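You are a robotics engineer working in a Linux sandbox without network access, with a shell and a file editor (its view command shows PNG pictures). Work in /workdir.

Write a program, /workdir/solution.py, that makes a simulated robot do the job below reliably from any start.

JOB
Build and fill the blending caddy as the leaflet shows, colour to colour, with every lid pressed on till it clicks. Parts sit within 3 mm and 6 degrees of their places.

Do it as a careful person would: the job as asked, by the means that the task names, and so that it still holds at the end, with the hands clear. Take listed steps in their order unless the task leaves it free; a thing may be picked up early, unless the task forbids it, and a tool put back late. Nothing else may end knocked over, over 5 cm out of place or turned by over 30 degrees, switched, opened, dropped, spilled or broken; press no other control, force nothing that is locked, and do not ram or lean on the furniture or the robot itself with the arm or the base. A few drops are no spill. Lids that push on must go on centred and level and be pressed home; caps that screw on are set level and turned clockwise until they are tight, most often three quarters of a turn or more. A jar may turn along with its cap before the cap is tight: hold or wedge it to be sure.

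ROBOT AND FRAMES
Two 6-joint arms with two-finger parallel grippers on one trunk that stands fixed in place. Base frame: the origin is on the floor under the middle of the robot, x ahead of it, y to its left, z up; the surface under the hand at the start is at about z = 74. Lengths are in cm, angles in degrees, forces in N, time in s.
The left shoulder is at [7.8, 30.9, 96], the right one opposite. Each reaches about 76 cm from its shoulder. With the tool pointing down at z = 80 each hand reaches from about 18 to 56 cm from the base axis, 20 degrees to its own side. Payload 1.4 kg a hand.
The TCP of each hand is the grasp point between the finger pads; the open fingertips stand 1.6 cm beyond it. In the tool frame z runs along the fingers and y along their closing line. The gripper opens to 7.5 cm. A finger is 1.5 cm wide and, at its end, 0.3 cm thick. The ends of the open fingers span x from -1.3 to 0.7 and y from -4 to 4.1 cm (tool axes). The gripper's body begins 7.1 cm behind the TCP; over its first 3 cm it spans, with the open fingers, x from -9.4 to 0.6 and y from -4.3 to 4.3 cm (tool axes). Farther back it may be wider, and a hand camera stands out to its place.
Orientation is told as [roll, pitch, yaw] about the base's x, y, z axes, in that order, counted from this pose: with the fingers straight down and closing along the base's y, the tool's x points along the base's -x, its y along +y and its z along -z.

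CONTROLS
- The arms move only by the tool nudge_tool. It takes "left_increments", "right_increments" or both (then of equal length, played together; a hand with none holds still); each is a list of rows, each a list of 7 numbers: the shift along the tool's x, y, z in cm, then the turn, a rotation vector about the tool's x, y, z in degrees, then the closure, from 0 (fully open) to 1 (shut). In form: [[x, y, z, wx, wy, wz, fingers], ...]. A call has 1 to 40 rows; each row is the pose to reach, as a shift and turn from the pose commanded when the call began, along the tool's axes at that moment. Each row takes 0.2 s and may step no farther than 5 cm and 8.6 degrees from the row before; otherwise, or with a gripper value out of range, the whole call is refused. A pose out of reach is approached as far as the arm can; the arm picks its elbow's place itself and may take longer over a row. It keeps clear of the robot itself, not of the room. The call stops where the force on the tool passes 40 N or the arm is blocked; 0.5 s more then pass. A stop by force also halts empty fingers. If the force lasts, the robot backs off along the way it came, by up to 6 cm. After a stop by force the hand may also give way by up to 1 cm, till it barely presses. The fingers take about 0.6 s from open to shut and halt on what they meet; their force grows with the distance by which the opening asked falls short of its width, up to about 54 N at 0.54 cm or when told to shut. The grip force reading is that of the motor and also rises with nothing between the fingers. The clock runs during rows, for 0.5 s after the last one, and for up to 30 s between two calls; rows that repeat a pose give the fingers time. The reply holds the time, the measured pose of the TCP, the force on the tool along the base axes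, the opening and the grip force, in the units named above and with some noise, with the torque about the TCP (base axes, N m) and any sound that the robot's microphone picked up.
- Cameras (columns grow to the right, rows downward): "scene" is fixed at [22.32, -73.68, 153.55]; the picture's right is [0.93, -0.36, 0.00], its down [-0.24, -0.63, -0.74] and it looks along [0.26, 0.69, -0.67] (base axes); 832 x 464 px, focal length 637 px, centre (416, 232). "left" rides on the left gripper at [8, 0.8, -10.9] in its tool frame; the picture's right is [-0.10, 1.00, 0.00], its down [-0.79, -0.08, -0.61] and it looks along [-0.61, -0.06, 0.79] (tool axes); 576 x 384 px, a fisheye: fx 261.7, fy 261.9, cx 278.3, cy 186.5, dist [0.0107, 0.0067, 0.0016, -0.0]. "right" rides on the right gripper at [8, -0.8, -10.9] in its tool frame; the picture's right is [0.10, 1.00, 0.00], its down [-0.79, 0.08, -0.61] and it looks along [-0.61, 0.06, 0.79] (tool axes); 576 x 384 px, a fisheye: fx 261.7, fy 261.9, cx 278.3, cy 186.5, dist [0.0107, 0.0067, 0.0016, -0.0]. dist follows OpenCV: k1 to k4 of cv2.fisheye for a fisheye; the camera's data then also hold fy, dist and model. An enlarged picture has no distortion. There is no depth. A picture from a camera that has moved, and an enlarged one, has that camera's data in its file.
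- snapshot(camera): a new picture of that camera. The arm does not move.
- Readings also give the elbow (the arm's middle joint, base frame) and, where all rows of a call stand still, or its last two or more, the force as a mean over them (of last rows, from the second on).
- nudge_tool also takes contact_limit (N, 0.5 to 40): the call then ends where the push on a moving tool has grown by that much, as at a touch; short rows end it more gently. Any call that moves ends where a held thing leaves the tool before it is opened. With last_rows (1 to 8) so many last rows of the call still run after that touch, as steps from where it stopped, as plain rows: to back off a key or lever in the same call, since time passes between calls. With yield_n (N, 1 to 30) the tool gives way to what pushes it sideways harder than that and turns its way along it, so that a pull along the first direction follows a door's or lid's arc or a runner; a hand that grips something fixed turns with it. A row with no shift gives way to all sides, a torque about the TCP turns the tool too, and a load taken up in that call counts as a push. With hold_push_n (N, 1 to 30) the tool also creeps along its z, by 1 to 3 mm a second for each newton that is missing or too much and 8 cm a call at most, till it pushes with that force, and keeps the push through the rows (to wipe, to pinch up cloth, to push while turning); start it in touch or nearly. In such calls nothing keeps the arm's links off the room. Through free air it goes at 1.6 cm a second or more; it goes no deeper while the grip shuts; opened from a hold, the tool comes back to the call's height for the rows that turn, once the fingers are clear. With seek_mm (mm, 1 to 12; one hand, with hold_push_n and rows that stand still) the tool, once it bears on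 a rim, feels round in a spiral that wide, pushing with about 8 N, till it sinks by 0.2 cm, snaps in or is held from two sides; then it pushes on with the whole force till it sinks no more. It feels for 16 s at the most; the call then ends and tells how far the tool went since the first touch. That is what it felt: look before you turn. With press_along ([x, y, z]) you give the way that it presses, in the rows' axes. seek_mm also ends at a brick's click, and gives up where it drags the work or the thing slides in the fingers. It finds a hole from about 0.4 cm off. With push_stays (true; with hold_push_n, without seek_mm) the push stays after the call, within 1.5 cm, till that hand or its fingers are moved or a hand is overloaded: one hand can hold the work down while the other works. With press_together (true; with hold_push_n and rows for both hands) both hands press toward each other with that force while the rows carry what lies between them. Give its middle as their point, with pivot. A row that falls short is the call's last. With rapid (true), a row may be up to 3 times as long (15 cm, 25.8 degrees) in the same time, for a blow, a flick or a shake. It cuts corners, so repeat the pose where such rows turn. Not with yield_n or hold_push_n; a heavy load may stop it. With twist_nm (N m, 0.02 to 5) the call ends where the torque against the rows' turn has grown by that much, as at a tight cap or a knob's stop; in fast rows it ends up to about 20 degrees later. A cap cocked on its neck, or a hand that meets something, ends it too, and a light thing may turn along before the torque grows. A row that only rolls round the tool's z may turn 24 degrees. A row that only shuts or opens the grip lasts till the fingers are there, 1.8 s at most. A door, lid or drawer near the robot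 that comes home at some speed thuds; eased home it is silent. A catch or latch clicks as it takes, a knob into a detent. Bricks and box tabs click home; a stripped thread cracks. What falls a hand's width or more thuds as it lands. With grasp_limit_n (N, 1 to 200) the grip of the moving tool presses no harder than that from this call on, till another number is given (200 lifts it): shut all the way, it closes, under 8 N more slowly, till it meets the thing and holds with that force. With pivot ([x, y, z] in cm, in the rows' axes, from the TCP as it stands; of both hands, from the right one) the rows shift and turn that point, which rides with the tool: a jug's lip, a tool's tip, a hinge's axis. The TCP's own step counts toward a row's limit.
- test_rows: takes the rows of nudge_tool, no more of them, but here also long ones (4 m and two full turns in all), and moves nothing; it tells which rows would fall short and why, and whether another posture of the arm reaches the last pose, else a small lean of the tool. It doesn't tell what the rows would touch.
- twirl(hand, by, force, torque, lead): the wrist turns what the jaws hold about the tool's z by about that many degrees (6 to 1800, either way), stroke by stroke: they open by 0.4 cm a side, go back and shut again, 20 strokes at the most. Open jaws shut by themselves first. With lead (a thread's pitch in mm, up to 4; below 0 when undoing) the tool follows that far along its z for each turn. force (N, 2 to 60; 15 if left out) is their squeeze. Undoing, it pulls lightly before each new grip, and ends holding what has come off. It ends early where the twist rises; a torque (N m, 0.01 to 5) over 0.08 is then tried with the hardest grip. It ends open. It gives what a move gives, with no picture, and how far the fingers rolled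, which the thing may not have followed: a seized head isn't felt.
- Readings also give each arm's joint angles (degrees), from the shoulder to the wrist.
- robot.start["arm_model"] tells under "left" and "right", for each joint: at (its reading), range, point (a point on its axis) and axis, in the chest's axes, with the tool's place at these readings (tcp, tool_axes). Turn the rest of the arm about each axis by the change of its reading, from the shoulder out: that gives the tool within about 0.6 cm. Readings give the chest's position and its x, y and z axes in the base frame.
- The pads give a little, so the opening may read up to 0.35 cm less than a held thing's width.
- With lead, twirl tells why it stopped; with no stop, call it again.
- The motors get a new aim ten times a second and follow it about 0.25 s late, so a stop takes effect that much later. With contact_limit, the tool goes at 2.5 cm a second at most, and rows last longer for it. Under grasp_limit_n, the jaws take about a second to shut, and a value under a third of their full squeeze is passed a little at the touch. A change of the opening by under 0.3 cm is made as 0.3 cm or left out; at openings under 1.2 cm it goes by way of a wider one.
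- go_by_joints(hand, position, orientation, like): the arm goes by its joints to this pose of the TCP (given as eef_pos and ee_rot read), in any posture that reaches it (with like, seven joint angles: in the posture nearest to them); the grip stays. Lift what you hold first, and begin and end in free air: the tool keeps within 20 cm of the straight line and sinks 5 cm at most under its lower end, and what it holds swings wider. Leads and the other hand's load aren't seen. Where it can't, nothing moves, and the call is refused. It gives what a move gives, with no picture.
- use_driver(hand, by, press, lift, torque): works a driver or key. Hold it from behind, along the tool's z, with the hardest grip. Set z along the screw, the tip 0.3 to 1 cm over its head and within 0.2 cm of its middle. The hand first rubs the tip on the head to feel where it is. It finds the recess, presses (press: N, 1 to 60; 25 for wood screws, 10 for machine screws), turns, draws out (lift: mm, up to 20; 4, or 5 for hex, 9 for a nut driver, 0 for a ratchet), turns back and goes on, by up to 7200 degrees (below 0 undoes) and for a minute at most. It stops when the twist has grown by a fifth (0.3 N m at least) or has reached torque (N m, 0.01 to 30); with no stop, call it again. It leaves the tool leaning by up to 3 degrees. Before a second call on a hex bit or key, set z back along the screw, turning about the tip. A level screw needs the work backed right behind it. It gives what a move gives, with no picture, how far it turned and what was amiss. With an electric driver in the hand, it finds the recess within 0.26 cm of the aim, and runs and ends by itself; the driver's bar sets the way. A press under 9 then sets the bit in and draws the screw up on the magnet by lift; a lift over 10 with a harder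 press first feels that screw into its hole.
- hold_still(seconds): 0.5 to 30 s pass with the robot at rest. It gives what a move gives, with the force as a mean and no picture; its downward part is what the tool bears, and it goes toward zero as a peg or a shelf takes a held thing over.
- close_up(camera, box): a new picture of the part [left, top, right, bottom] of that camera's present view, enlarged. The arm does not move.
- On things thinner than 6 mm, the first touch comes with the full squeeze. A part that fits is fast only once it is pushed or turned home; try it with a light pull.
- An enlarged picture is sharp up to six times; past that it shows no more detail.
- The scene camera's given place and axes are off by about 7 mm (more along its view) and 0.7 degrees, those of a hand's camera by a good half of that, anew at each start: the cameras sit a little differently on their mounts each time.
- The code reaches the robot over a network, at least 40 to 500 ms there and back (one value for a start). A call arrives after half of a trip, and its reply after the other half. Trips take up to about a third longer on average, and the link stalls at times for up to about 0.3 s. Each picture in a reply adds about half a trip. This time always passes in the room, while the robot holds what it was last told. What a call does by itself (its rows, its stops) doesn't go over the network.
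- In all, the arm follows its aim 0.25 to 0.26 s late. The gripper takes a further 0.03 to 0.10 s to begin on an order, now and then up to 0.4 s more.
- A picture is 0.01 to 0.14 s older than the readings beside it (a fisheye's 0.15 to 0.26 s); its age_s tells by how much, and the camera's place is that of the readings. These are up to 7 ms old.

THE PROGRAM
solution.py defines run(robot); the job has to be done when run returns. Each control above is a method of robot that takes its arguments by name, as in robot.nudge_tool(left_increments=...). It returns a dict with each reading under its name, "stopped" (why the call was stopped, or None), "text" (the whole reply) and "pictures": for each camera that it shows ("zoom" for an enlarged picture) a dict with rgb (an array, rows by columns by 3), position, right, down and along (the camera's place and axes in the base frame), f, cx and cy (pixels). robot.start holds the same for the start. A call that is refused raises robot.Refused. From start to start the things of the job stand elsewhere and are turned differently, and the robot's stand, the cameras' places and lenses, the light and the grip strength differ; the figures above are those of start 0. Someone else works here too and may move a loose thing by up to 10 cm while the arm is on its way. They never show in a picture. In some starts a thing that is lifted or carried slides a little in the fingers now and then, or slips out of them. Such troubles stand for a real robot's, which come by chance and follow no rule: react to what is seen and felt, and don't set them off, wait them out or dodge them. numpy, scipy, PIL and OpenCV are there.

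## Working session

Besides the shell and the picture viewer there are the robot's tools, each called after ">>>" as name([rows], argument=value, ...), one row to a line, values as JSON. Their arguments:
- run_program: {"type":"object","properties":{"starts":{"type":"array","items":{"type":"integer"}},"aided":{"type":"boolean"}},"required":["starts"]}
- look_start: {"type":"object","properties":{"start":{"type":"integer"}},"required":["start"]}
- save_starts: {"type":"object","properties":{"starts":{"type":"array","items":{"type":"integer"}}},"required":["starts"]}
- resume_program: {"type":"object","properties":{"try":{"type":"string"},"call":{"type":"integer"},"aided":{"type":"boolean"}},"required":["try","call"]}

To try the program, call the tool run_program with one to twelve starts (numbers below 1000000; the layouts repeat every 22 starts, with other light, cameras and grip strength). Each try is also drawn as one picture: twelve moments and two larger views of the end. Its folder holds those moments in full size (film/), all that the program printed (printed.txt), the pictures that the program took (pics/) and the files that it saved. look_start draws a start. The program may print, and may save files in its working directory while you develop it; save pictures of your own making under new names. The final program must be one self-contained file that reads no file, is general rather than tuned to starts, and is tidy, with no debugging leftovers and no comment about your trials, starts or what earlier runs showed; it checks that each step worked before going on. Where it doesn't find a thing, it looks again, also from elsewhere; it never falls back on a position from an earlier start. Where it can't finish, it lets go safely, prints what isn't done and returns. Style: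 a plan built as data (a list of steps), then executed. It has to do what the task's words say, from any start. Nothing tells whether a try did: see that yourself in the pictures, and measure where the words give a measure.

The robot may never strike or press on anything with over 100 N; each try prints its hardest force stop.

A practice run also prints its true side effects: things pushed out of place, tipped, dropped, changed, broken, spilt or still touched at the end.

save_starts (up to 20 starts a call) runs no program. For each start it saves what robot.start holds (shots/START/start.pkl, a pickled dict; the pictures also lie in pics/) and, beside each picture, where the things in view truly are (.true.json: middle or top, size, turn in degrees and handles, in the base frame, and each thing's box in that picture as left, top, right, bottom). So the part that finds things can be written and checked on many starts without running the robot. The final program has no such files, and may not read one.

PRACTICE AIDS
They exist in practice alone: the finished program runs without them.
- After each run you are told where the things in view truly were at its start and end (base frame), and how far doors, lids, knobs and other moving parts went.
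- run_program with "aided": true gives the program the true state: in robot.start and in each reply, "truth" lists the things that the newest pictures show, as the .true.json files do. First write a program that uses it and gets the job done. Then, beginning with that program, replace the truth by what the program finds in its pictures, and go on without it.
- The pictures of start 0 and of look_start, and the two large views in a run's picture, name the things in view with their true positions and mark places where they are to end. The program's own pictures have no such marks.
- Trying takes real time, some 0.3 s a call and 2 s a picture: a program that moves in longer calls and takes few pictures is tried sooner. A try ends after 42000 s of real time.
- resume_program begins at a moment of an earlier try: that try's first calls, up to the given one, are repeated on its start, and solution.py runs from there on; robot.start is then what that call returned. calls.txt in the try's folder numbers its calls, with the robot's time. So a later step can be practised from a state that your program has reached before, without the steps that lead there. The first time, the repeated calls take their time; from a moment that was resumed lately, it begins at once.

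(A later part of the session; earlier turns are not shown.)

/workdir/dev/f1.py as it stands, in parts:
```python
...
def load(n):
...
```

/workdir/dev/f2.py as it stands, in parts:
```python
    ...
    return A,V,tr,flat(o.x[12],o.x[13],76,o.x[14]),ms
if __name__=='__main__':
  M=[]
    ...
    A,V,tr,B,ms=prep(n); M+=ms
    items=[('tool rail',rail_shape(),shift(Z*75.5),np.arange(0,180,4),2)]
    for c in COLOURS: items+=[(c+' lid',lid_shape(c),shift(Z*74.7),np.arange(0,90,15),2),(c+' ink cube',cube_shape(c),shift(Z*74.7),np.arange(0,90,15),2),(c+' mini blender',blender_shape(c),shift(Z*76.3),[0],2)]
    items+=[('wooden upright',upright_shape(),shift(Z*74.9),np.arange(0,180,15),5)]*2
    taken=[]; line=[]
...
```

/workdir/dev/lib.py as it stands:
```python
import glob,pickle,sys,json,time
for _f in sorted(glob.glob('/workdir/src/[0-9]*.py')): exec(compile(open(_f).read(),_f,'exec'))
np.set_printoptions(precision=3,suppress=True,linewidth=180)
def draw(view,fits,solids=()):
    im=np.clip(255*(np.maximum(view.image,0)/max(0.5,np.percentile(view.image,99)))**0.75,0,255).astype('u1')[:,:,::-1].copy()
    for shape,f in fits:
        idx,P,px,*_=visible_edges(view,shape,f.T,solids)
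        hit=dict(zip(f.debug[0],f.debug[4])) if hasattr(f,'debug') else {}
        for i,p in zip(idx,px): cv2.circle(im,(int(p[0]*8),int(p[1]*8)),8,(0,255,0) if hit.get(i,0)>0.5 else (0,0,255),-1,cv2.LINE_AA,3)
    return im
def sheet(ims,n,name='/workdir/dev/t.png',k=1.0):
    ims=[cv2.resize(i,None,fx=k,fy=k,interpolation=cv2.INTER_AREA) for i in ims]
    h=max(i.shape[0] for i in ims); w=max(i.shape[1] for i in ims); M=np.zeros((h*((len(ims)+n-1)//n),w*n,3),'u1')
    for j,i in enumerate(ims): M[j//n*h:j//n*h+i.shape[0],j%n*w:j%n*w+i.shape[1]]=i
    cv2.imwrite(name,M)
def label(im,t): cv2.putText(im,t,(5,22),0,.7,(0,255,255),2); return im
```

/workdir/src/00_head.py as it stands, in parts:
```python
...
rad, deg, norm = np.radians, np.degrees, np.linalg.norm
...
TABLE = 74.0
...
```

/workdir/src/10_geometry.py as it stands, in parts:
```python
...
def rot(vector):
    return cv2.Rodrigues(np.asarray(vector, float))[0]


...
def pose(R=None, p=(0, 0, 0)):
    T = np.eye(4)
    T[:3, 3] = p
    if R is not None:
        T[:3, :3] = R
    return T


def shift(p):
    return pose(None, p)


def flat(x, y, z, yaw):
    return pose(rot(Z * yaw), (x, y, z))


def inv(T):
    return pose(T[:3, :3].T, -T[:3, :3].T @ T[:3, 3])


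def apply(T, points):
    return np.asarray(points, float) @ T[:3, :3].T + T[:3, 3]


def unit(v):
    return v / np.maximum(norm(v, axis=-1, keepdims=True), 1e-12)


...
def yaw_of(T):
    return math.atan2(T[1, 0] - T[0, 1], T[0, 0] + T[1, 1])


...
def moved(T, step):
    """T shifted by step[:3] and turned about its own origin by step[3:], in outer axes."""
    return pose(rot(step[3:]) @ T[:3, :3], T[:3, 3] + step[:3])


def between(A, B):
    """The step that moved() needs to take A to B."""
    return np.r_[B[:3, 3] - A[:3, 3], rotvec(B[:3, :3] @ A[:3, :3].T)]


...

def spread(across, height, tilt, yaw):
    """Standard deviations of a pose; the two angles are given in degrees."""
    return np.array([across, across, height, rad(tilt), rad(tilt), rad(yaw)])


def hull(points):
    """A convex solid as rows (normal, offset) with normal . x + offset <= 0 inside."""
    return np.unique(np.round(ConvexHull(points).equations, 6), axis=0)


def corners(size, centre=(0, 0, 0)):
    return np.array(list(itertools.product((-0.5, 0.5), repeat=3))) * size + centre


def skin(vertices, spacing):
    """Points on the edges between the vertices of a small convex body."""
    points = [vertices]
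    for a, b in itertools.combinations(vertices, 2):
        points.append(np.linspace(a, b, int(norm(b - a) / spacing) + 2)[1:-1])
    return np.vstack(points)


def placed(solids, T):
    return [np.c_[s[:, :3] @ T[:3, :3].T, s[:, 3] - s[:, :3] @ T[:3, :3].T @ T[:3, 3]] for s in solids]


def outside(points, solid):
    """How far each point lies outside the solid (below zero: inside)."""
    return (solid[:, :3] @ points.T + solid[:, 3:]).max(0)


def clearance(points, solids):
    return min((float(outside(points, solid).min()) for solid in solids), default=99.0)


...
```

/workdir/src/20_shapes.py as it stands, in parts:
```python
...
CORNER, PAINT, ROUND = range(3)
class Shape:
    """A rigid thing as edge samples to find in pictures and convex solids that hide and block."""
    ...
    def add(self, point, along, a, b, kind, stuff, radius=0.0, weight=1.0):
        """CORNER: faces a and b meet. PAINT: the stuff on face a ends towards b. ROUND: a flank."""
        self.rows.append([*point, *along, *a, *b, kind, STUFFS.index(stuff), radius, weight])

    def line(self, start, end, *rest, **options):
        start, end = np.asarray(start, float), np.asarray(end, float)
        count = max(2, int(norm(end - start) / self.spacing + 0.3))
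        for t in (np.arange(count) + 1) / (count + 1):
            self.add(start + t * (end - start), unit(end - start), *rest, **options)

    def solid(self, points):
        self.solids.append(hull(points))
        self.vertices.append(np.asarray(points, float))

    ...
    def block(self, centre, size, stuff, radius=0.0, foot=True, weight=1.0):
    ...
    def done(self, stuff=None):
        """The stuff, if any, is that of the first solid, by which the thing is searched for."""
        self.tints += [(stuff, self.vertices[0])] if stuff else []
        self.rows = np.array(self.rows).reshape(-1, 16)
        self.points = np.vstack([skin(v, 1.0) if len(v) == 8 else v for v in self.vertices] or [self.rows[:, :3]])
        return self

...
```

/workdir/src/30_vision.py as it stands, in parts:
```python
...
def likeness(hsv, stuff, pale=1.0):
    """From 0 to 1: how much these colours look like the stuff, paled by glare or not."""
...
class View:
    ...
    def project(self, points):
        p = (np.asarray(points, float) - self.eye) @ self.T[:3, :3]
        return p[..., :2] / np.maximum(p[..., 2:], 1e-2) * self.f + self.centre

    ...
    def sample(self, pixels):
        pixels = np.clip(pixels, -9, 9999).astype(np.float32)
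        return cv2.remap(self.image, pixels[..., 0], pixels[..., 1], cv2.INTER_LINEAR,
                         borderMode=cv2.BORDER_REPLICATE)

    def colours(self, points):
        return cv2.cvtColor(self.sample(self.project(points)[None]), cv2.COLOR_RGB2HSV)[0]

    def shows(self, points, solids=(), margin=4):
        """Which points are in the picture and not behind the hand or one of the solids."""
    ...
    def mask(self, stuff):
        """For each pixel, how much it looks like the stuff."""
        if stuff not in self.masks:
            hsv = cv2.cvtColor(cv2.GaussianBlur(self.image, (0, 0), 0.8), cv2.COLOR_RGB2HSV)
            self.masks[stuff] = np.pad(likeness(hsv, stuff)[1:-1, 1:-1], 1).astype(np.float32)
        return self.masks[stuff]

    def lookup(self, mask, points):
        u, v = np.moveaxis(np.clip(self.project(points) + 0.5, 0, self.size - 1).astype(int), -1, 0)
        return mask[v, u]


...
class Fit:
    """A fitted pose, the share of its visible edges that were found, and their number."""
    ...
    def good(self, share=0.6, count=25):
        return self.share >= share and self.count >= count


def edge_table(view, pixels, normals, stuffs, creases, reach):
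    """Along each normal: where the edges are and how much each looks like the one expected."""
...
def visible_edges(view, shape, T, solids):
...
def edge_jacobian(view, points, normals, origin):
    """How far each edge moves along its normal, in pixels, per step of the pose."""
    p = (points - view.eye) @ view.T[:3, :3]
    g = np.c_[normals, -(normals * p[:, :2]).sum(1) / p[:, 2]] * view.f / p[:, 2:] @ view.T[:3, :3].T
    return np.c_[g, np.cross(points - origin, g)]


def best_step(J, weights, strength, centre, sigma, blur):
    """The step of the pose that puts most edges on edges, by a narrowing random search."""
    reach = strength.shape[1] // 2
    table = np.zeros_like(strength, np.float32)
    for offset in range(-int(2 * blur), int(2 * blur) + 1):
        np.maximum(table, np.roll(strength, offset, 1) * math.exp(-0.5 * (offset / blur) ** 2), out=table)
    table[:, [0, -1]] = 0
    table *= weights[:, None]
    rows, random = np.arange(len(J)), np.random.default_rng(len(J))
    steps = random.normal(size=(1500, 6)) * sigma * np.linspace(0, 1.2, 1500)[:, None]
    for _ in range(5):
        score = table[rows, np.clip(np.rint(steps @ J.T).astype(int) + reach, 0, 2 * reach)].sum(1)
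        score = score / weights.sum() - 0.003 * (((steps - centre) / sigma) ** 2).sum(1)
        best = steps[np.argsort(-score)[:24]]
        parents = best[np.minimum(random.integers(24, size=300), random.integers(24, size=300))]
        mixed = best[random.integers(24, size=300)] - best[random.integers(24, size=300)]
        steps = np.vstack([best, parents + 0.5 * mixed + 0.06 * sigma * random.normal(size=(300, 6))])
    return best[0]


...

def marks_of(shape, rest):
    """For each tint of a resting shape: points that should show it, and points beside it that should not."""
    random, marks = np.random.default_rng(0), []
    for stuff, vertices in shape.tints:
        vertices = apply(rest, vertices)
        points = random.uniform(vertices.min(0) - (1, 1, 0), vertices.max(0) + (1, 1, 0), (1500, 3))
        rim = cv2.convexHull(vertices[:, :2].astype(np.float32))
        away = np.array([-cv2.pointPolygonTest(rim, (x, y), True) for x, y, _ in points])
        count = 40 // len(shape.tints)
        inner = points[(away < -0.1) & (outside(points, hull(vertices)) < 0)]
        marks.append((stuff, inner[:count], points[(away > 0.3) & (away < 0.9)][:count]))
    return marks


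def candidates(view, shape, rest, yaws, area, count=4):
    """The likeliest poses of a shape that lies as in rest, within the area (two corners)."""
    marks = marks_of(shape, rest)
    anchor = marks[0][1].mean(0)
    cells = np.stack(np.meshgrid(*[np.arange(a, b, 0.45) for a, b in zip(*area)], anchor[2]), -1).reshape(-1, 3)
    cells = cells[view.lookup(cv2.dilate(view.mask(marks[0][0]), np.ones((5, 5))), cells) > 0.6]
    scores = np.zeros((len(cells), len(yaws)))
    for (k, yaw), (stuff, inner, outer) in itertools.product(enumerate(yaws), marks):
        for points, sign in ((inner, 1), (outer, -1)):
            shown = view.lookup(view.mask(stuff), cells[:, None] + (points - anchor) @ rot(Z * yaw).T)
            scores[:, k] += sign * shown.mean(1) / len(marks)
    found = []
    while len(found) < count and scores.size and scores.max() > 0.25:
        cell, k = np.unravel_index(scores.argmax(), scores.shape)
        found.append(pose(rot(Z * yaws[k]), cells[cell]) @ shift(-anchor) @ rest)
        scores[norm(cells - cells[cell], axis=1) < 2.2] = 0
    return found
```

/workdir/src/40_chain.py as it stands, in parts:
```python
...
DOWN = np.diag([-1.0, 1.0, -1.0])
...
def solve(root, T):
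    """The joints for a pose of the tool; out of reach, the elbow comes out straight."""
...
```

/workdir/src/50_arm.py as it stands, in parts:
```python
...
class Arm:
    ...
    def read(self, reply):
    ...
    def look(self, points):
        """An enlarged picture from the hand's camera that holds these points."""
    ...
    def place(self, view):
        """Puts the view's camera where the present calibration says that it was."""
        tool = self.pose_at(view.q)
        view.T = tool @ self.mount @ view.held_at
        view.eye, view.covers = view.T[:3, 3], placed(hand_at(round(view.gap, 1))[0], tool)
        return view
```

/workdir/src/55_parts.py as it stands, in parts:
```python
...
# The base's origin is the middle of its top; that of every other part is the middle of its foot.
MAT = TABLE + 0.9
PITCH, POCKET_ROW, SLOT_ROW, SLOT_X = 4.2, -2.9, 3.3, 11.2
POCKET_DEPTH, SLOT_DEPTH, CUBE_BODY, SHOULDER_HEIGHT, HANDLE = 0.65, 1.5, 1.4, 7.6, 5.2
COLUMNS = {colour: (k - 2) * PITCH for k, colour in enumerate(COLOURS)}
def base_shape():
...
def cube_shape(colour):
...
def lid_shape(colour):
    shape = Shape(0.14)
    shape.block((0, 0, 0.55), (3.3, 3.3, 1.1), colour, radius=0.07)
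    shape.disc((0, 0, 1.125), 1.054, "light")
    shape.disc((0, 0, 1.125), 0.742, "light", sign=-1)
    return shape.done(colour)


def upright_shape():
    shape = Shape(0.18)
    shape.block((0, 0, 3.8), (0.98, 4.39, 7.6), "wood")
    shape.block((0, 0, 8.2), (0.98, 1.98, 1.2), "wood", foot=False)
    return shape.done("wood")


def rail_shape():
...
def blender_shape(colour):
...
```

```bash
cd /workdir; python - <<'E'
import re
def sub(f,a,b,n=1):
    s=open(f).read(); assert s.count(a)>=1,(f,a); open(f,'w').write(s.replace(a,b) if n==0 else s.replace(a,b,n))
g='src/10_geometry.py'
sub(g,'''def spread(across, height, tilt, yaw):
    """Standard deviations of a pose; the two angles are given in degrees."""
    return np.array([across, across, height, rad(tilt), rad(tilt), rad(yaw)])
''','''def spread(across, height, tilt, yaw):
    """Standard deviations of a pose, as the columns of a matrix; the two angles are given in degrees."""
    return np.diag([across, across, height, rad(tilt), rad(tilt), rad(yaw)])


def raised(T, height):
    return shift(Z * height) @ T


def levelled(T, height):
    return flat(T[0, 3], T[1, 3], height, yaw_of(T))
''')
sub(g,'''    return min((float(outside(points, solid).min()) for solid in solids), default=99.0)
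''','''    planes, firsts = np.vstack(solids), np.cumsum([0] + [len(solid) for solid in solids[:-1]])
    return float(np.maximum.reduceat(planes[:, :3] @ points.T + planes[:, 3:], firsts).min())
''')
v='src/30_vision.py'
sub(v,'''        return cv2.cvtColor(self.sample(self.project(points)[None]), cv2.COLOR_RGB2HSV)[0]''','''        """Hue, saturation and value at a grid of points."""
        return cv2.cvtColor(self.sample(self.project(points)), cv2.COLOR_RGB2HSV)''')
s=open(v).read()
a=s.index('def best_step'); b=s.index('def marks_of')
s=s[:a]+'''def best_step(J, weights, strength, centre, size, blur):
    """The step, in standard deviations, that puts most edges on edges, by a narrowing random search."""
    reach = strength.shape[1] // 2
    table = np.zeros_like(strength, np.float32)
    for offset in range(-int(2 * blur), int(2 * blur) + 1):
        np.maximum(table, np.roll(strength, offset, 1) * math.exp(-0.5 * (offset / blur) ** 2), out=table)
    table[:, [0, -1]] = 0
    table *= weights[:, None]
    rows, random = np.arange(len(J)), np.random.default_rng(len(J))
    steps = random.normal(size=(1500, 6)) * np.linspace(0, 1.2 * size, 1500)[:, None]
    for _ in range(5):
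        score = table[rows, np.clip(np.rint(steps @ J.T).astype(int) + reach, 0, 2 * reach)].sum(1)
        score = score / weights.sum() - 0.003 * (((steps - centre) / size) ** 2).sum(1)
        best = steps[np.argsort(-score)[:24]]
        parents = best[np.minimum(random.integers(24, size=300), random.integers(24, size=300))]
        mixed = best[random.integers(24, size=300)] - best[random.integers(24, size=300)]
        steps = np.vstack([best, parents + 0.5 * mixed + 0.06 * size * random.normal(size=(300, 6))])
    return best[0]


def fit(view, shape, guess, sigma, solids=(), search=True):
    """The pose near the guess at which the shape's edges lie on those of the picture."""
    T, result = guess, Fit(guess)
    for stage in range(0 if search else 2, 5):
        index, points, pixels, normals, stuffs, weights, creases = visible_edges(view, shape, T, solids)
        if len(index) < 10:
            return Fit(guess)
        plain = edge_jacobian(view, points, normals, T[:3, 3])
        J, centre = plain @ sigma, np.linalg.solve(sigma, between(T, guess))
        wander = np.median(norm(J, axis=1))
        reach = int(np.clip(wander * (3, 1.2, 0, 0, 0)[stage], (8, 8, 7, 4, 4)[stage], 90))
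        place, strength = edge_table(view, pixels, normals, stuffs, creases, reach)
        step, rows = np.zeros(6), np.arange(len(J))
        scale = (np.clip(wander / 5, 1.5, 5), np.clip(wander / 10, 1.2, 3), 1.5, 0.8, 0.6)[stage]
        if stage < 2:
            few = slice(None, None, 1 + len(J) // 220)
            step = best_step(J[few], weights[few], strength[few], centre, (1, 0.4)[stage], scale)
        for _ in range(5):
            miss = place - (J @ step)[:, None]
            pick = (strength * np.exp(-miss ** 2 / (8 * scale ** 2))).argmax(1)
            miss, found = miss[rows, pick], strength[rows, pick]
            trust = weights * found / (1 + (miss / scale) ** 2) ** 2 / (2 * scale) ** 2
            step = step + np.linalg.solve((J.T * trust) @ J + np.eye(6), J.T @ (trust * miss) + centre - step)
        T = moved(T, sigma @ step)
        hits = weights * np.minimum(2.5 * found, 1) * (np.abs(miss) < max(1.3, view.f / 600))
        result = Fit(T, hits.sum() / weights.sum(), hits.sum(), (plain.T * trust) @ plain)
        result.debug = (index, pixels + normals * place[rows, pick][:, None], normals, trust, hits / weights)
    return result


'''+s[b:]
a=s.index('def candidates')
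s=s[:a]+'''def candidates(view, shape, rest, spots, count):
    """The likeliest poses of a shape that lies as in rest, turned any way, on one of the spots."""
    marks = marks_of(shape, rest)
    anchor = marks[0][1].mean(0)
    cells = np.c_[spots[:, :2], np.full(len(spots), anchor[2])]
    cells = cells[view.lookup(cv2.dilate(view.mask(marks[0][0]), np.ones((5, 5))), cells) > 0.6]
    yaws = rad(np.arange(0, 360, 5) if np.ptp(shape.points[:, 0]) > 10 else np.arange(0, 180, 15))
    scores = np.zeros((len(cells), len(yaws)))
    for (k, yaw), (stuff, inner, outer) in itertools.product(enumerate(yaws), marks):
        for points, sign in ((inner, 1), (outer, -1)):
            shown = view.lookup(view.mask(stuff), cells[:, None] + (points - anchor) @ rot(Z * yaw).T)
            scores[:, k] += sign * shown.mean(1) / len(marks)
    found = []
    while len(found) < count and scores.size and scores.max() > 0.2:
        cell, k = np.unravel_index(scores.argmax(), scores.shape)
        found.append(pose(rot(Z * yaws[k]), cells[cell]) @ shift(-anchor) @ rest)
        scores[norm(cells - cells[cell], axis=1) < 2.2] = 0
    return found


'''
open(v,'w').write(s)
h='src/20_shapes.py'
s=open(h).read().rstrip('\n')
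s+='''


def joined(pairs):
    """One shape made of several, each given with its pose."""
    whole = Shape()
    whole.rows = np.vstack([np.c_[apply(T, shape.rows[:, :3]), (shape.rows[:, 3:12].reshape(-1, 3) @ T[:3, :3].T)
                                  .reshape(-1, 9), shape.rows[:, 12:]] for shape, T in pairs])
    whole.points = np.vstack([apply(T, shape.points) for shape, T in pairs])
    whole.solids = [solid for shape, T in pairs for solid in placed(shape.solids, T)]
    return whole


def box(size, centre=(0, 0, 0)):
    shape = Shape()
    shape.solid(corners(size, centre))
    return shape.done()


def room(fixed, moving, T):
    """The clearance between one shape and another that is at the pose T."""
    return min(clearance(apply(T, moving.points), fixed.solids), clearance(apply(inv(T), fixed.points), moving.solids))


'''
s=s.replace("np.vstack([skin(v, 1.0) if len(v) == 8 else v for v in self.vertices] or [self.rows[:, :3]])","np.vstack([skin(v, max(1.0, np.ptp(v) / 15)) if len(v) == 8 else v for v in self.vertices]\n                                or [self.rows[:, :3]])")
open(h,'w').write(s)
E
cat > src/45_hand.py <<'E'
# ---------------------------------------------------------------- the hand

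OPEN = 7.5
# Cuts through a finger: z, back x, front x, thickness.
FINGER = ((1.6, -0.55, 0.65, 0.25), (-1.2, -3.1, 0.65, 0.72), (-3.4, -5.0, 0.65, 1.6), (-5.3, -9.4, 0.65, 2.35),
          (-6.9, -9.4, 0.65, 2.35))
FINGERTIP = np.array([(-0.55, 0, 1.6), (0.65, 0, 1.6)])
# Where the robot keeps its hands from going: its stand and the mounts of its shoulders.
TRUNK = [hull(corners((35, 120, 60), (0, 0, 57)))] + [hull(corners((40, 14, 24), (0, y, 90))) for y in (-31, 31)]


@functools.lru_cache(256)
def hand_shape(gap):
    """The hand in the tool's frame. Its solids leave out the camera, whose view they block."""
    cuts = [np.array([(x, gap / 2 + y, z) for x in (back, front) for y in (0, thick)])
            for z, back, front, thick in FINGER]
    pieces = [np.vstack(pair) * (1, side, 1) for pair in zip(cuts, cuts[1:]) for side in (1, -1)]
    pieces += [corners((10.2, 8.8, 3), (-4.4, 0, -7.9)), corners((7.6, 5.8, 12), (-5.4, 0, -15))]
    shape = Shape()
    for piece in pieces:
        shape.solid(piece)
    shape.done()
    camera = [corners((3.2, 4.6, 3.2), (8.5, 0, -11.8)), corners((8, 1, 1), (3, 0, -12))]
    points = [skin(piece, 0.7 if k < 2 else 2.5) for k, piece in enumerate(pieces + camera)]
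    shape.points = np.unique(np.vstack(points).round(2), axis=0)
    return shape


def fingers_shape(gap):
    """The outline of the fingers as the hand's own camera sees it."""
    shape, face = Shape(0.15), unit(X - Z)
    edges = (((0.70, 2.06, -4.5), (0.66, 0.80, -1.4), Y), ((0.62, 0.70, -0.8), (0.65, 0.27, 1.45), Y),
             ((-0.52, -0.025, 1.4), (-3.75, 0.12, -2.5), -Y), ((0.6, 0.02, 1.44), (0.6, 0.18, 1.44), Z))
    for mirror in np.array([(1, 1, 1), (1, -1, 1)]):
        for start, end, out in edges:
            shape.line((start + Y * gap / 2) * mirror, (end + Y * gap / 2) * mirror, face, out * mirror,
                       PAINT, "dark", weight=4 if out is Z else 1)
    return shape.done()


def pinch(tips, yaw, pitch, bite):
    """The tool's pose with the fingertips reaching down to a point and gripping the stretch above it."""
    T = pose(rot(Z * yaw) @ rot(Y * pitch) @ DOWN, tips) @ shift((-0.05, 0, bite / 2 - 1.6))
    return raised(T, tips[2] - apply(T, FINGERTIP)[:, 2].min())


E
sed -i 's/hand_at(round(view.gap, 1))\[0\]/hand_shape(round(view.gap, 1)).solids/' src/50_arm.py
grep -n "test_rows" -r dev/*.py | head; cat runs/011_start0/printed.txt | head -60
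```

```text
dev/exp1.py:26:    print(robot.test_rows(left_increments=[[-20,0,0,0,0,0,0]])['text'])
0 0 0 77 left hand would fall short: row 3 (row 3: the arm would meet the robot's body; short by 7.2 cm and 0.0 degrees; no clear posture reaches the last pose from here)
0 0 0 82 left hand would fall short: row 1, 3 (row 1: joint 4 at its end (1 is at the shoulder); short by 1.3 cm and 1.0 degrees; no clear posture reaches the last pose from here)
0 0 0 90 left hand would fall short: row 1, 2 (row 1: joint 4 at its end (1 is at the shoulder); short by 13.9 cm and 11.0 degrees; another posture of the arm reaches the last pose)
0 0 15 77 left hand would fall short: row 3 (row 3: the arm would meet the robot's body; short by 7.0 cm and 0.0 degrees; no clear posture reaches the last pose from here)
0 0 15 82 left hand would fall short: row 3 (row 3: the arm would meet the robot's body; short by 7.1 cm and 0.0 degrees; no clear posture reaches the last pose from here)
0 0 15 90 left hand would fall short: row 1 (row 1: joint 4 at its end (1 is at the shoulder); short by 6.9 cm and 8.0 degrees; another posture of the arm reaches the last pose)
0 0 30 77 left hand would fall short: row 3 (row 3: the arm would meet the robot's body; short by 10.4 cm and 0.0 degrees; no clear posture reaches the last pose from here)
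0 0 30 82 left hand would fall short: row 3 (row 3: the arm would meet the robot's body; short by 12.5 cm and 0.0 degrees; no clear posture reaches the last pose from here)
0 0 30 90 left hand would fall short: row 1, 3 (row 1: joint 4 at its end (1 is at the shoulder); short by 3.8 cm and 7.0 degrees; no clear posture reaches the last pose from here)
0 0 45 77 left hand would fall short: row 3 (row 3: the arm would meet the robot's body; short by 6.7 cm and 0.0 degrees; no clear posture reaches the last pose from here)
0 0 45 82 left hand would fall short: row 3 (row 3: the arm would meet the robot's body; short by 6.7 cm and 0.0 degrees; no clear posture reaches the last pose from here)
0 0 45 90 left hand would fall short: row 1 (row 1: joint 4 at its end (1 is at the shoulder); short by 2.8 cm and 10.0 degrees; another posture of the arm reaches the last pose)
0 -20 0 77 left hand would fall short: row 3 (row 3: the arm would meet the robot's body; short by 20.3 cm and 0.0 degrees; no clear posture reaches the last pose from here)
0 -20 0 82 left hand would fall short: row 3 (row 3: the arm would meet the robot's body; short by 8.7 cm and 0.0 degrees; no clear posture reaches the last pose from here)
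0 -20 0 90 left hand would fall short: row 3 (row 3: the arm would meet the robot's body; short by 2.2 cm and 0.0 degrees; no clear posture reaches the last pose from here; it does with the tool turned by [-14.0, 0.0, -5.0] degrees about the
-90 0 0 77 left hand would fall short: row 3 (row 3: the arm would meet the robot's body; short by 12.8 cm and 0.0 degrees; no clear posture reaches the last pose from here)
-90 0 0 82 left hand would fall short: row 1, 3 (row 1: joint 4 at its end (1 is at the shoulder); short by 1.1 cm and 3.0 degrees; no clear posture reaches the last pose from here)
-90 0 0 90 left hand would fall short: row 1, 2 (row 1: joint 4 at its end (1 is at the shoulder); short by 13.2 cm and 35.0 degrees; another posture of the arm reaches the last pose)
-90 0 -10 77 left hand would fall short: row 1, 2, 3 (row 1: joint 4 at its end (1 is at the shoulder); short by 5.7 cm and 12.0 degrees; no clear posture reaches the last pose from here)
-90 0 -10 82 left hand would fall short: row 1, 2, 3 (row 1: joint 4 at its end (1 is at the shoulder); short by 10.1 cm and 23.0 degrees; no clear posture reaches the last pose from here)
-90 0 -10 90 left hand would fall short: row 1, 2, 3 (row 1: joint 4 at its end (1 is at the shoulder); short by 19.8 cm and 44.0 degrees; another posture of the arm reaches the last pose)
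60 0 10 77 left hand would fall short: row 3 (row 3: the arm would meet the robot's body; short by 12.0 cm and 0.0 degrees; no clear posture reaches the last pose from here)
60 0 10 82 left hand would fall short: row 3 (row 3: the arm would meet the robot's body; short by 11.6 cm and 0.0 degrees; no clear posture reaches the last pose from here)
60 0 10 90 left hand would fall short: row 1, 3 (row 1: joint 4 at its end (1 is at the shoulder); short by 8.0 cm and 6.0 degrees; no clear posture reaches the last pose from here; it does with the tool turned by [-13.0, 8.0, 0.0] degrees a
```

```bash
cd /workdir; python - <<'E'
s=open('src/55_parts.py').read().rstrip('\n')
s+='''


@dataclass(frozen=True)
class Kind:
    """How a sort of part is handled."""
    turns: int      # the number of ways round that it fits
    entry: float    # the height above its place at which it first meets the caddy
    foot: float     # the height of its foot where it is laid out
    pinches: tuple  # for each way to grip it: turn of the jaws, width, height of the fingertips, length gripped
    squeeze: float  # newtons


CUBE = Kind(4, POCKET_DEPTH, MAT, ((0, 3.3, 0.6, 0.8),), 25)
LID = Kind(4, 0.68, MAT, ((0, 3.3, 0.22, 0.9),), 25)
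UPRIGHT = Kind(2, SLOT_DEPTH, MAT, ((math.pi / 2, 0.98, 5.4, 2.0), (0, 4.39, 5.4, 2.0)), 35)
RAIL = Kind(2, 1.2, MAT + 0.8, ((0, 4.19, -0.1, 1.2),), 45)
BLENDER = Kind(16, HANDLE, MAT + 1.4, ((0, 2.45, 5.6, 1.8),), 20)


@dataclass(eq=False)
class Part:
    """A part, its place in the base's frame, and where it is: loose, in a hand or on the base."""
    name: str
    kind: Kind
    shape: Shape
    seat: np.ndarray
    local: np.ndarray = None
    carrier: object = None

    @property
    def T(self):
        return self.local if self.carrier is None else self.carrier.T @ self.local

    def put(self, T, carrier=None):
        self.local, self.carrier = T if carrier is None else inv(carrier.T) @ T, carrier


def kit():
    """The parts that go on the base."""
    rail_height = SHOULDER_HEIGHT - SLOT_DEPTH
    yield Part("rail", RAIL, rail_shape(), shift((0, SLOT_ROW, rail_height)))
    for name, x in (("first upright", -SLOT_X), ("second upright", SLOT_X)):
        yield Part(name, UPRIGHT, upright_shape(), shift((x, SLOT_ROW, -SLOT_DEPTH)))
    for colour, x in COLUMNS.items():
        yield Part(f"{colour} cube", CUBE, cube_shape(colour), shift((x, POCKET_ROW, -POCKET_DEPTH)))
        yield Part(f"{colour} lid", LID, lid_shape(colour), shift((x, POCKET_ROW, CUBE_BODY - POCKET_DEPTH)))
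        yield Part(f"{colour} blender", BLENDER, blender_shape(colour), shift((x, SLOT_ROW, rail_height + 1 - HANDLE)))


'''
s=s.replace("MAT = TABLE + 0.9","MAT, BASE_TOP = TABLE + 0.9, TABLE + 2.0")
open('src/55_parts.py','w').write(s)
E
cat > src/60_scene.py <<'E'
# ---------------------------------------------------------------- the table

CELL = 0.5
GRID = np.stack(np.meshgrid(np.arange(14, 72, CELL), np.arange(-62, 62, CELL), 0.0, indexing="ij"), -1)[:, :, 0]


def cell_of(points):
    return np.clip(np.rint((points[..., :2] - GRID[0, 0, :2]) / CELL), 0, np.array(GRID.shape[:2]) - 1).astype(int)


def footprint(points, margin=0.0):
    """The cells of the map that lie under these points' hull or within a margin of it."""
    mask = np.ones(GRID.shape[:2], np.uint8)
    cv2.fillConvexPoly(mask, cv2.convexHull(cell_of(points)[:, ::-1].astype(np.int32)), 0)
    return cv2.distanceTransform(mask, cv2.DIST_L2, 5) * CELL <= margin


def depth_in(mask):
    """For each cell, how far it lies inside the mask (below zero: outside)."""
    inner, outer = (cv2.distanceTransform(m.astype(np.uint8), cv2.DIST_L2, 5) for m in (mask, ~mask))
    return (inner - outer + np.where(mask, -0.5, 0.5)) * CELL


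def vote(views, height, test):
    """The cells whose colour at this height passes the test in most of the views that show them."""
    points, yes, total = GRID + Z * height, 0, 0
    for view in views:
        steep = unit(view.eye - points)[..., 2] > 0.5
        seen = steep & view.shows(points.reshape(-1, 3)).reshape(steep.shape)
        yes, total = yes + seen * test(view.colours(points)), total + seen
    return yes > 0.45 * np.maximum(total, 1)


def slab(points, margin, top):
    """The smallest level box round these points, as a shape and its pose."""
    centre, size, angle = cv2.minAreaRect(points[:, :2].astype(np.float32))
    size = np.r_[np.add(size, 2 * margin), top - TABLE]
    return box(size, (0, 0, -size[2] / 2)), flat(*centre, top, rad(angle))


class Scene:
    """What is known of the things on the table."""

    def __init__(self):
        self.base = Part("base", None, base_shape(), np.eye(4))
        self.parts = {part.name: part for part in kit()}
        self.trays, self.rack = [], []
        self.bare = self.table = np.ones(GRID.shape[:2], bool)

    def chart(self, views):
        """Finds the trays, the bare table round the base, and so the table's extent."""
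        mat = depth_in(vote(views, MAT, lambda hsv: likeness(hsv, "mat") > 0.5)) > 0.7
        count, labels = cv2.connectedComponents((depth_in(mat) > -4).astype(np.uint8))
        mats = [GRID[mat & (labels == k)] for k in range(1, count)]
        self.trays = [slab(cells, 1.3, MAT) for cells in mats if len(cells) * CELL ** 2 > 60]
        plain = vote(views, TABLE, lambda hsv: (hsv[..., 1] < 0.13) & (hsv[..., 2] > 0.36))
        plain |= footprint(apply(self.base.T, self.base.shape.points), 1.0)
        labels = cv2.connectedComponents((depth_in(plain) > 1).astype(np.uint8))[1]
        self.bare = depth_in(labels == labels[tuple(cell_of(self.base.T[:3, 3]))]) > -1.2
        trays = [apply(T, shape.points) for shape, T in self.trays]
        self.table = footprint(np.vstack([GRID[self.bare], *trays]), 3.0)
        for points in trays:
            self.bare &= ~footprint(points)

    def loose(self, without=()):
        return [part for part in self.parts.values()
                if part.carrier is None and part.local is not None and part not in without]

    def caddy(self, without=()):
        """The base and what has been set on it, as one shape."""
        parts = [part for part in self.parts.values() if part.carrier is self.base and part not in without]
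        return joined([(self.base.shape, np.eye(4))] + [(part.shape, part.local) for part in parts])

    def ground(self):
        """What fingertips may come very close to."""
        base = [(self.base.shape, self.base.T)] if self.base.local is not None else []
        return joined([(TABLETOP, np.eye(4))] + base + self.trays + self.rack)

    def things(self, without=()):
        """The parts that are in no hand."""
        parts = self.loose(without)
        parts += [part for part in self.parts.values() if part.carrier is self.base and part not in without]
        return joined([(TABLETOP, shift(-9 * Z))] + [(part.shape, part.T) for part in parts])

    def blockers(self, without=()):
        """The solids that may hide a part from a camera."""
        return self.things(without).solids[1:] + [solid for shape, T in self.rack for solid in placed(shape.solids, T)]

    def taken(self, points, without=()):
        """Which of these points are in or just over another known thing."""
        solids = self.blockers(without)
        return np.min([outside(points, solid) for solid in solids] or [np.full(len(points), 9)], axis=0) < 0.25

    def guesses(self, part, views):
        """All the fits of a part in these views that are worth a closer look."""
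        rest, small = shift(Z * part.kind.foot), part.kind in (CUBE, LID)
        spots = GRID[self.table]
        middle = part.shape.vertices[0].mean(0)
        spots = spots[~self.taken(spots + apply(rest, middle), [part])]
        solids, fits = self.blockers([part]), []
        for view in views:
            for T in candidates(view, part.shape, raised(rest, -0.2 * small), spots, 2 if part.kind is RAIL else 4):
                found = fit(view, part.shape, T, spread(0.4, 0.5, 7 if small else 1.5, 5), solids)
                fits += [found] if found.good(0.4, 20) else []
        return fits

    def spot(self, parts, views):
        """Gives each of these parts the likeliest place that no other part has."""
        ranked = []
        for part in parts:
            part.put(None)
        for part in parts:
            fits = self.guesses(part, views)
            for found in fits:
                shares = sorted(other.share for other in fits if norm(other.T[:2, 3] - found.T[:2, 3]) < 1.5)
                merit = found.share + 0.3 * ([0.3] + shares)[-2] + 0.04 * math.log(found.count)
                ranked.append((merit, part, found.T))
        for _, part, T in sorted(ranked, key=lambda entry: -entry[0]):
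            if part.local is None and not self.taken(apply(T, part.shape.vertices[0].mean(0))[None])[0]:
                part.put(T)

    def spot_all(self, views):
        blenders = [part for part in self.parts.values() if part.kind is BLENDER]
        self.spot([self.parts["rail"]] + blenders, views)
        heads = np.array([part.T[:3, 3] for part in blenders if part.local is not None])
        if len(heads) > 2:
            along = np.linalg.svd(heads[:, :2] - heads[:, :2].mean(0))[2][0]
            top = np.median(heads[:, 2]) + HANDLE
            self.rack = [(box((25, 4.4, 7), -3.5 * Z), flat(*heads[:, :2].mean(0), top, math.atan2(*along[::-1])))]
        self.spot([part for part in self.parts.values() if part.kind in (CUBE, LID, UPRIGHT)], views)


TABLETOP = box((200, 200, 10), (0, 0, TABLE - 5))


E
cat > dev/f3.py <<'E'
from f1 import *
import f2
def calibrate(arms,recs): return f2.calibrate(arms,recs)
def prep(n):
    A,V,F,tr=load(n); S=Scene()
    for v in F:
        v.T=v.held_at; v.eye=v.T[:3,3]; v.covers=[]; f=fit(v,fingers_shape(v.gap),np.eye(4),spread(.4,.4,.25,.25))
        if f.good(.7): v.arm.mount=inv(f.T)
    recs=[]
    for v in V:
        v.arm.place(v)
        fs=[fit(v,S.base.shape,T,spread(.8,1.5,3,4)) for T in candidates(v,S.base.shape,shift(Z*76),GRID.reshape(-1,3),2)]
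        f=max(fs,key=lambda f:f.count,default=None)
        if f and f.good(.75,150):
            C=np.linalg.inv(f.information+1e-6*np.eye(6))*4+spread(.1,.1,.25,.25)**2
            recs.append((v,inv(v.T)@f.T,np.linalg.cholesky(np.linalg.inv(C)).T))
    o=calibrate(list(A.values()),recs)
    for v in V: v.arm.place(v)
    S.base.put(flat(o.x[12],o.x[13],76,o.x[14]))
    b=tr[0]; gauge=flat(*b['centre'][:2],76,rad(b['yaw']))@inv(S.base.T)
    return A,V,S,tr,gauge
TN={'cube':'ink cube','lid':'lid','blender':'mini blender'}
def tname(p):
    w=p.name.split(); return 'tool rail' if w[0]=='rail' else 'wooden upright' if w[1]=='upright' else w[0]+' '+TN[w[1]]
def picture(S,V):
    im=np.zeros(GRID.shape[:2]+(3,)); tot=np.zeros(GRID.shape[:2]+(1,))+1e-3
    for v in V:
        P=GRID+Z*74.9; w=(v.shows(P.reshape(-1,3)).reshape(P.shape[:2])*unit(v.eye-P)[...,2]**8)[...,None]; im+=w*v.sample(v.project(P)); tot+=w
    im=cv2.resize((np.clip(im/tot,0,1)**.75*255).astype('u1')[:,:,::-1],None,fx=3,fy=3)
    for m,c in((S.bare,(0,255,0)),(S.table,(255,0,0))):
        cv2.drawContours(im,[k*3+1 for k in cv2.findContours(m.astype('u1'),cv2.RETR_LIST,cv2.CHAIN_APPROX_SIMPLE)[0]],-1,c,1)
    for sh,T in S.trays+S.rack+[(p.shape,p.T) for p in S.loose()+[S.base]]:
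        P=(apply(T,sh.points)[:,:2]-GRID[0,0,:2])/CELL*3+1; cv2.polylines(im,[cv2.convexHull(P[:,::-1].astype('i4'))],True,(0,0,255),1)
    return im[::-1,::-1].copy()
if __name__=='__main__':
  ims=[]
  for n in map(int,sys.argv[1:]):
    t0=time.time(); A,V,S,tr,gauge=prep(n); t1=time.time(); S.chart(V); t2=time.time(); S.spot_all(V); line=[]
    for p in S.parts.values():
        if p.local is None: line.append(p.name+' NONE'); continue
        d=min([norm((gauge@p.T)[:2,3]-t['centre'][:2]) for t in tr if t['name']==tname(p)] or [-1])
        if d>1.2: line.append(f'{p.name} {d:.1f}')
    print(n,len(S.trays),line,np.round([t1-t0,t2-t1,time.time()-t2],1),flush=True); ims.append(label(picture(S,V),str(n)))
  sheet(ims,2,name=f'/workdir/dev/t{"" if sys.argv[1]=="1" else 2}.png')
E
cd dev; export OMP_NUM_THREADS=1 OPENBLAS_NUM_THREADS=1; (python f3.py 1 2 3 4 6 7 > a.txt 2>&1 &  python f3.py 8 9 10 11 12 13 > b.txt 2>&1; wait); cat a.txt b.txt
```

```text
1 2 [] [ 2.   0.4 23.8]
2 2 ['pink blender 1.5'] [ 2.   0.4 24.9]
3 2 [] [ 1.6  0.3 22.2]
4 2 ['orange lid 88.5'] [ 2.3  0.4 27.3]
6 2 ['pink lid 60.5'] [ 2.   0.4 26.4]
7 2 ['purple cube 1.3'] [ 2.2  0.4 23.3]
8 2 [] [ 2.5  0.4 23.1]
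9 2 ['orange lid 1.4'] [ 2.   0.4 21.6]
10 2 ['second upright 63.9', 'yellow lid NONE'] [ 1.5  0.4 18.3]
11 2 ['orange lid 78.5'] [ 2.   0.4 33.9]
12 2 [] [ 2.1  0.4 25.1]
13 2 ['pink cube 2.3', 'orange lid 16.8'] [ 1.8  0.4 27.3]
```

```bash
cd /workdir/dev; python -c "
import cv2,numpy as np
a=cv2.imread('t.png');b=cv2.imread('t2.png');cv2.imwrite('t.png',cv2.resize(np.vstack([a,b]),None,fx=.85,fy=.85,interpolation=cv2.INTER_AREA))"
```

```text
(no output)
```

View /workdir/dev/t.png

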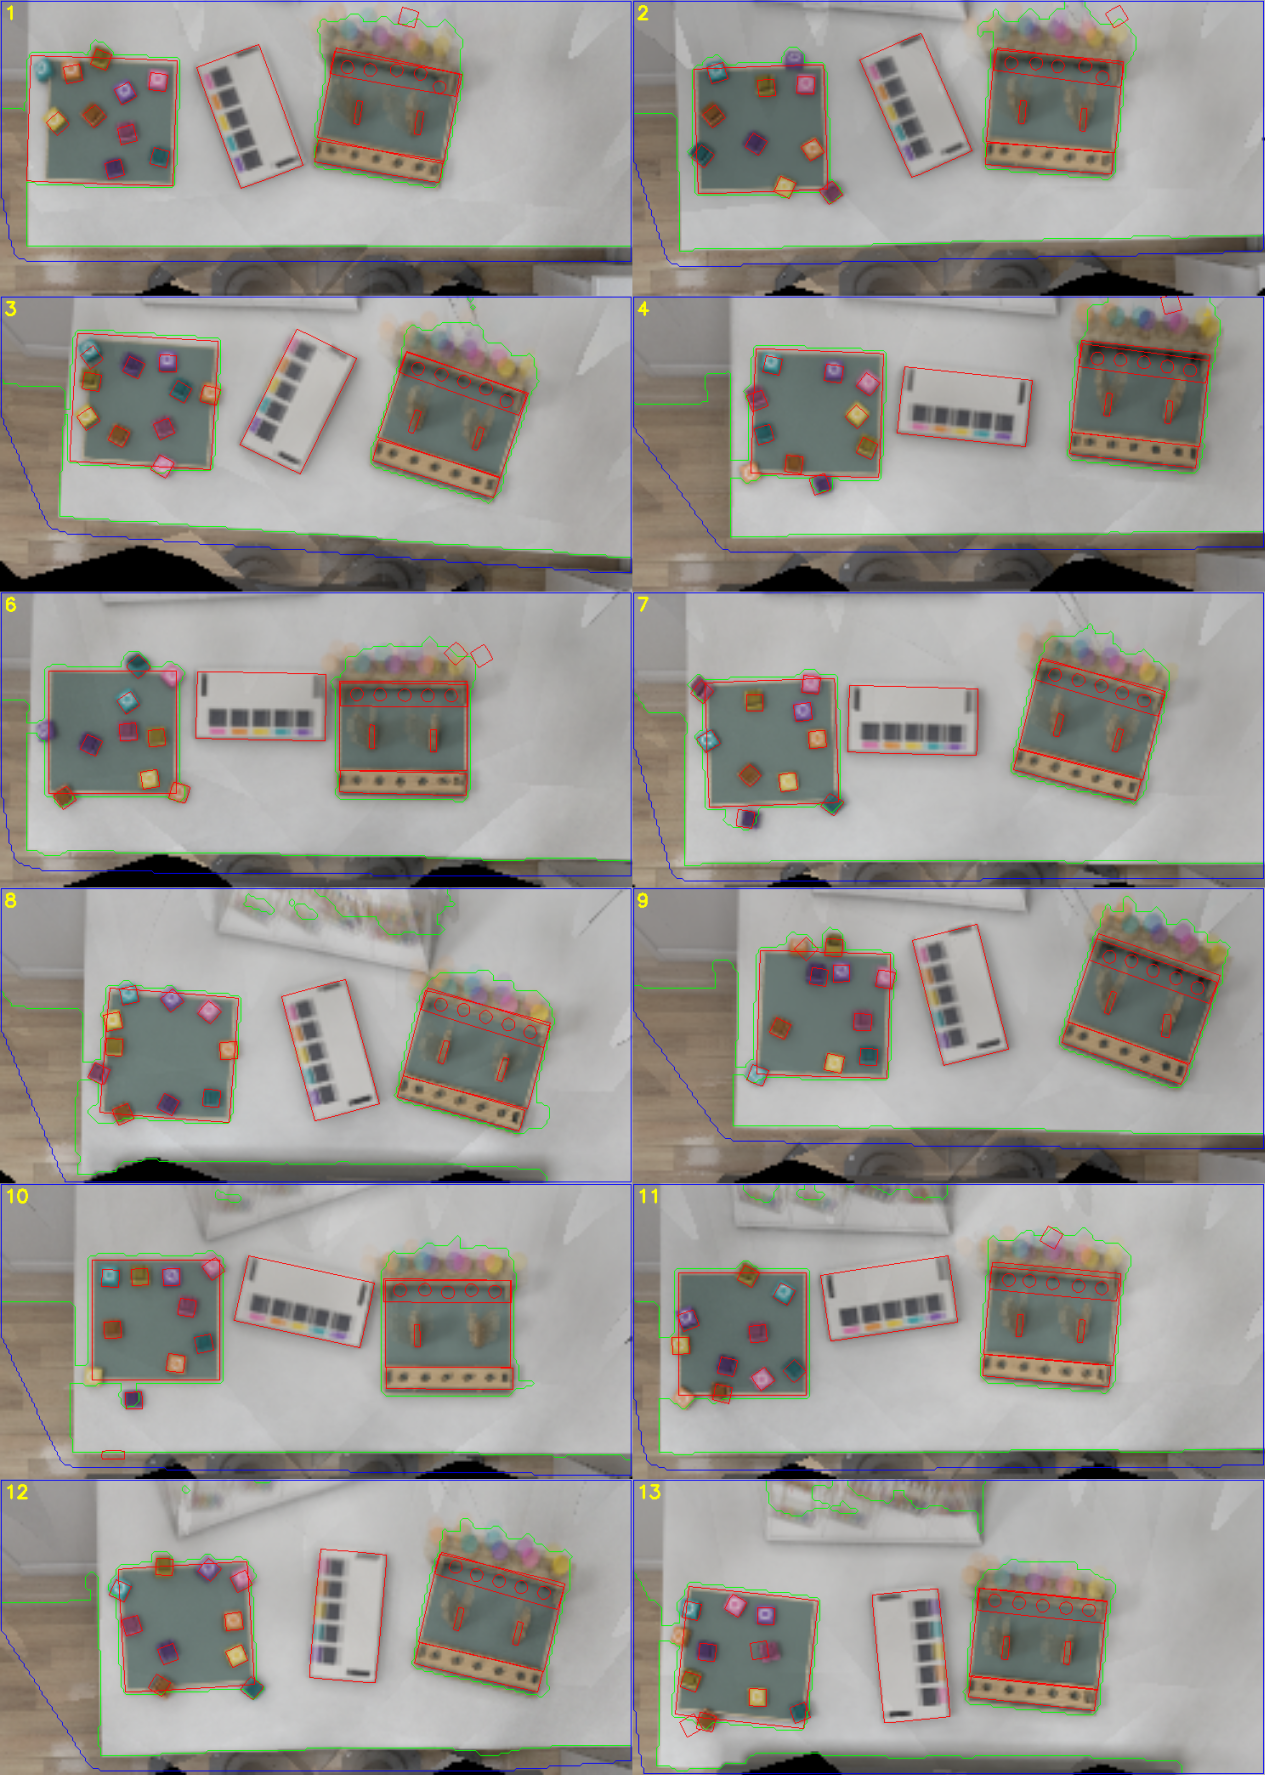

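```bash
cd /workdir/dev; cat > f4.py <<'E'
from f3 import *
ims=[]
for n,c,xy in ((1,'teal',(58,53.5)),(4,'orange',(37,38)),(6,'pink',(55.5,29)),(6,'purple',(45,53)),(10,'yellow',(34.5,43.5)),(11,'orange',(30.3,51.8)),(13,'orange',(40,52.5)),(9,'orange',(59.7,29.9))):
    A,V,S,tr,gauge=prep(n); P=np.r_[xy,75.3]
    if n in(4,11,13,9): P=apply(inv(gauge),P)
    row=[]
    for v in V[:3]:
        u=v.project(P).astype(int); im=np.pad(draw(v,[]),((60,60),(60,60),(0,0)))
        if not v.shows(P)[0]: row.append(np.zeros((200,200,3),'u1')); continue
        hsv=v.colours(P+np.array([[[1.3,0,.3],[-1.3,0,.3],[0,1.3,.3],[0,-1.3,.3]]]))[0]; print(n,c,hsv.round(2).tolist())
        row.append(cv2.resize(im[u[1]+20:u[1]+100,u[0]+20:u[0]+100],(200,200),interpolation=cv2.INTER_CUBIC))
    ims+=row
sheet(ims,6)
E
python f4.py | sed 's/\(\.[0-9][0-9]\)[0-9]*/\1/g'
```

```text
1 teal [[185.99, 0.09, 0.56], [186.08, 0.31, 0.56], [187.38, 0.10, 0.56], [186.42, 0.33, 0.55]]
1 teal [[184.71, 0.23, 0.55], [185.27, 0.41, 0.56], [187.13, 0.11, 0.62], [183.75, 0.54, 0.50]]
4 orange [[25.17, 0.63, 0.75], [22.45, 0.41, 0.76], [15.96, 0.17, 0.81], [26.39, 0.50, 0.58]]
4 orange [[23.04, 0.51, 0.79], [22.87, 0.54, 0.75], [16.87, 0.12, 0.76], [23.01, 0.54, 0.49]]
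6 pink [[68.62, 0.0, 0.66], [330.10, 0.49, 0.68], [38.38, 0.03, 0.62], [330.51, 0.31, 0.74]]
6 pink [[329.48, 0.00, 0.62], [330.44, 0.46, 0.69], [33.79, 0.15, 0.55], [330.17, 0.38, 0.69]]
6 pink [[344.52, 0.05, 0.61], [331.07, 0.50, 0.66], [23.32, 0.21, 0.57], [332.17, 0.49, 0.66]]
6 purple [[7.01, 0.01, 0.55], [262.26, 0.18, 0.56], [282.67, 0.01, 0.55], [267.44, 0.41, 0.43]]
6 purple [[301.26, 0.00, 0.62], [266.35, 0.43, 0.50], [260.76, 0.07, 0.66], [267.07, 0.56, 0.33]]
10 yellow [[39.54, 0.23, 0.56], [49.18, 0.37, 0.75], [48.02, 0.33, 0.67], [49.0, 0.44, 0.75]]
10 yellow [[38.06, 0.25, 0.44], [47.24, 0.52, 0.72], [47.52, 0.50, 0.70], [47.25, 0.5, 0.73]]
11 orange [[22.37, 0.46, 0.73], [23.54, 0.54, 0.75], [20.5, 0.30, 0.74], [23.76, 0.52, 0.75]]
13 orange [[20.17, 0.21, 0.72], [25.29, 0.57, 0.58], [23.72, 0.5, 0.66], [26.19, 0.79, 0.33]]
13 orange [[12.68, 0.07, 0.81], [25.62, 0.56, 0.70], [27.01, 0.67, 0.75], [25.76, 0.77, 0.40]]
9 orange [[17.87, 0.02, 0.66], [26.76, 0.75, 0.60], [25.20, 0.62, 0.64], [24.05, 0.54, 0.64]]
9 orange [[18.60, 0.07, 0.64], [27.11, 0.77, 0.57], [25.75, 0.64, 0.66], [25.46, 0.66, 0.63]]
9 orange [[21.53, 0.27, 0.52], [26.70, 0.79, 0.44], [25.32, 0.69, 0.57], [25.04, 0.68, 0.55]]
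```

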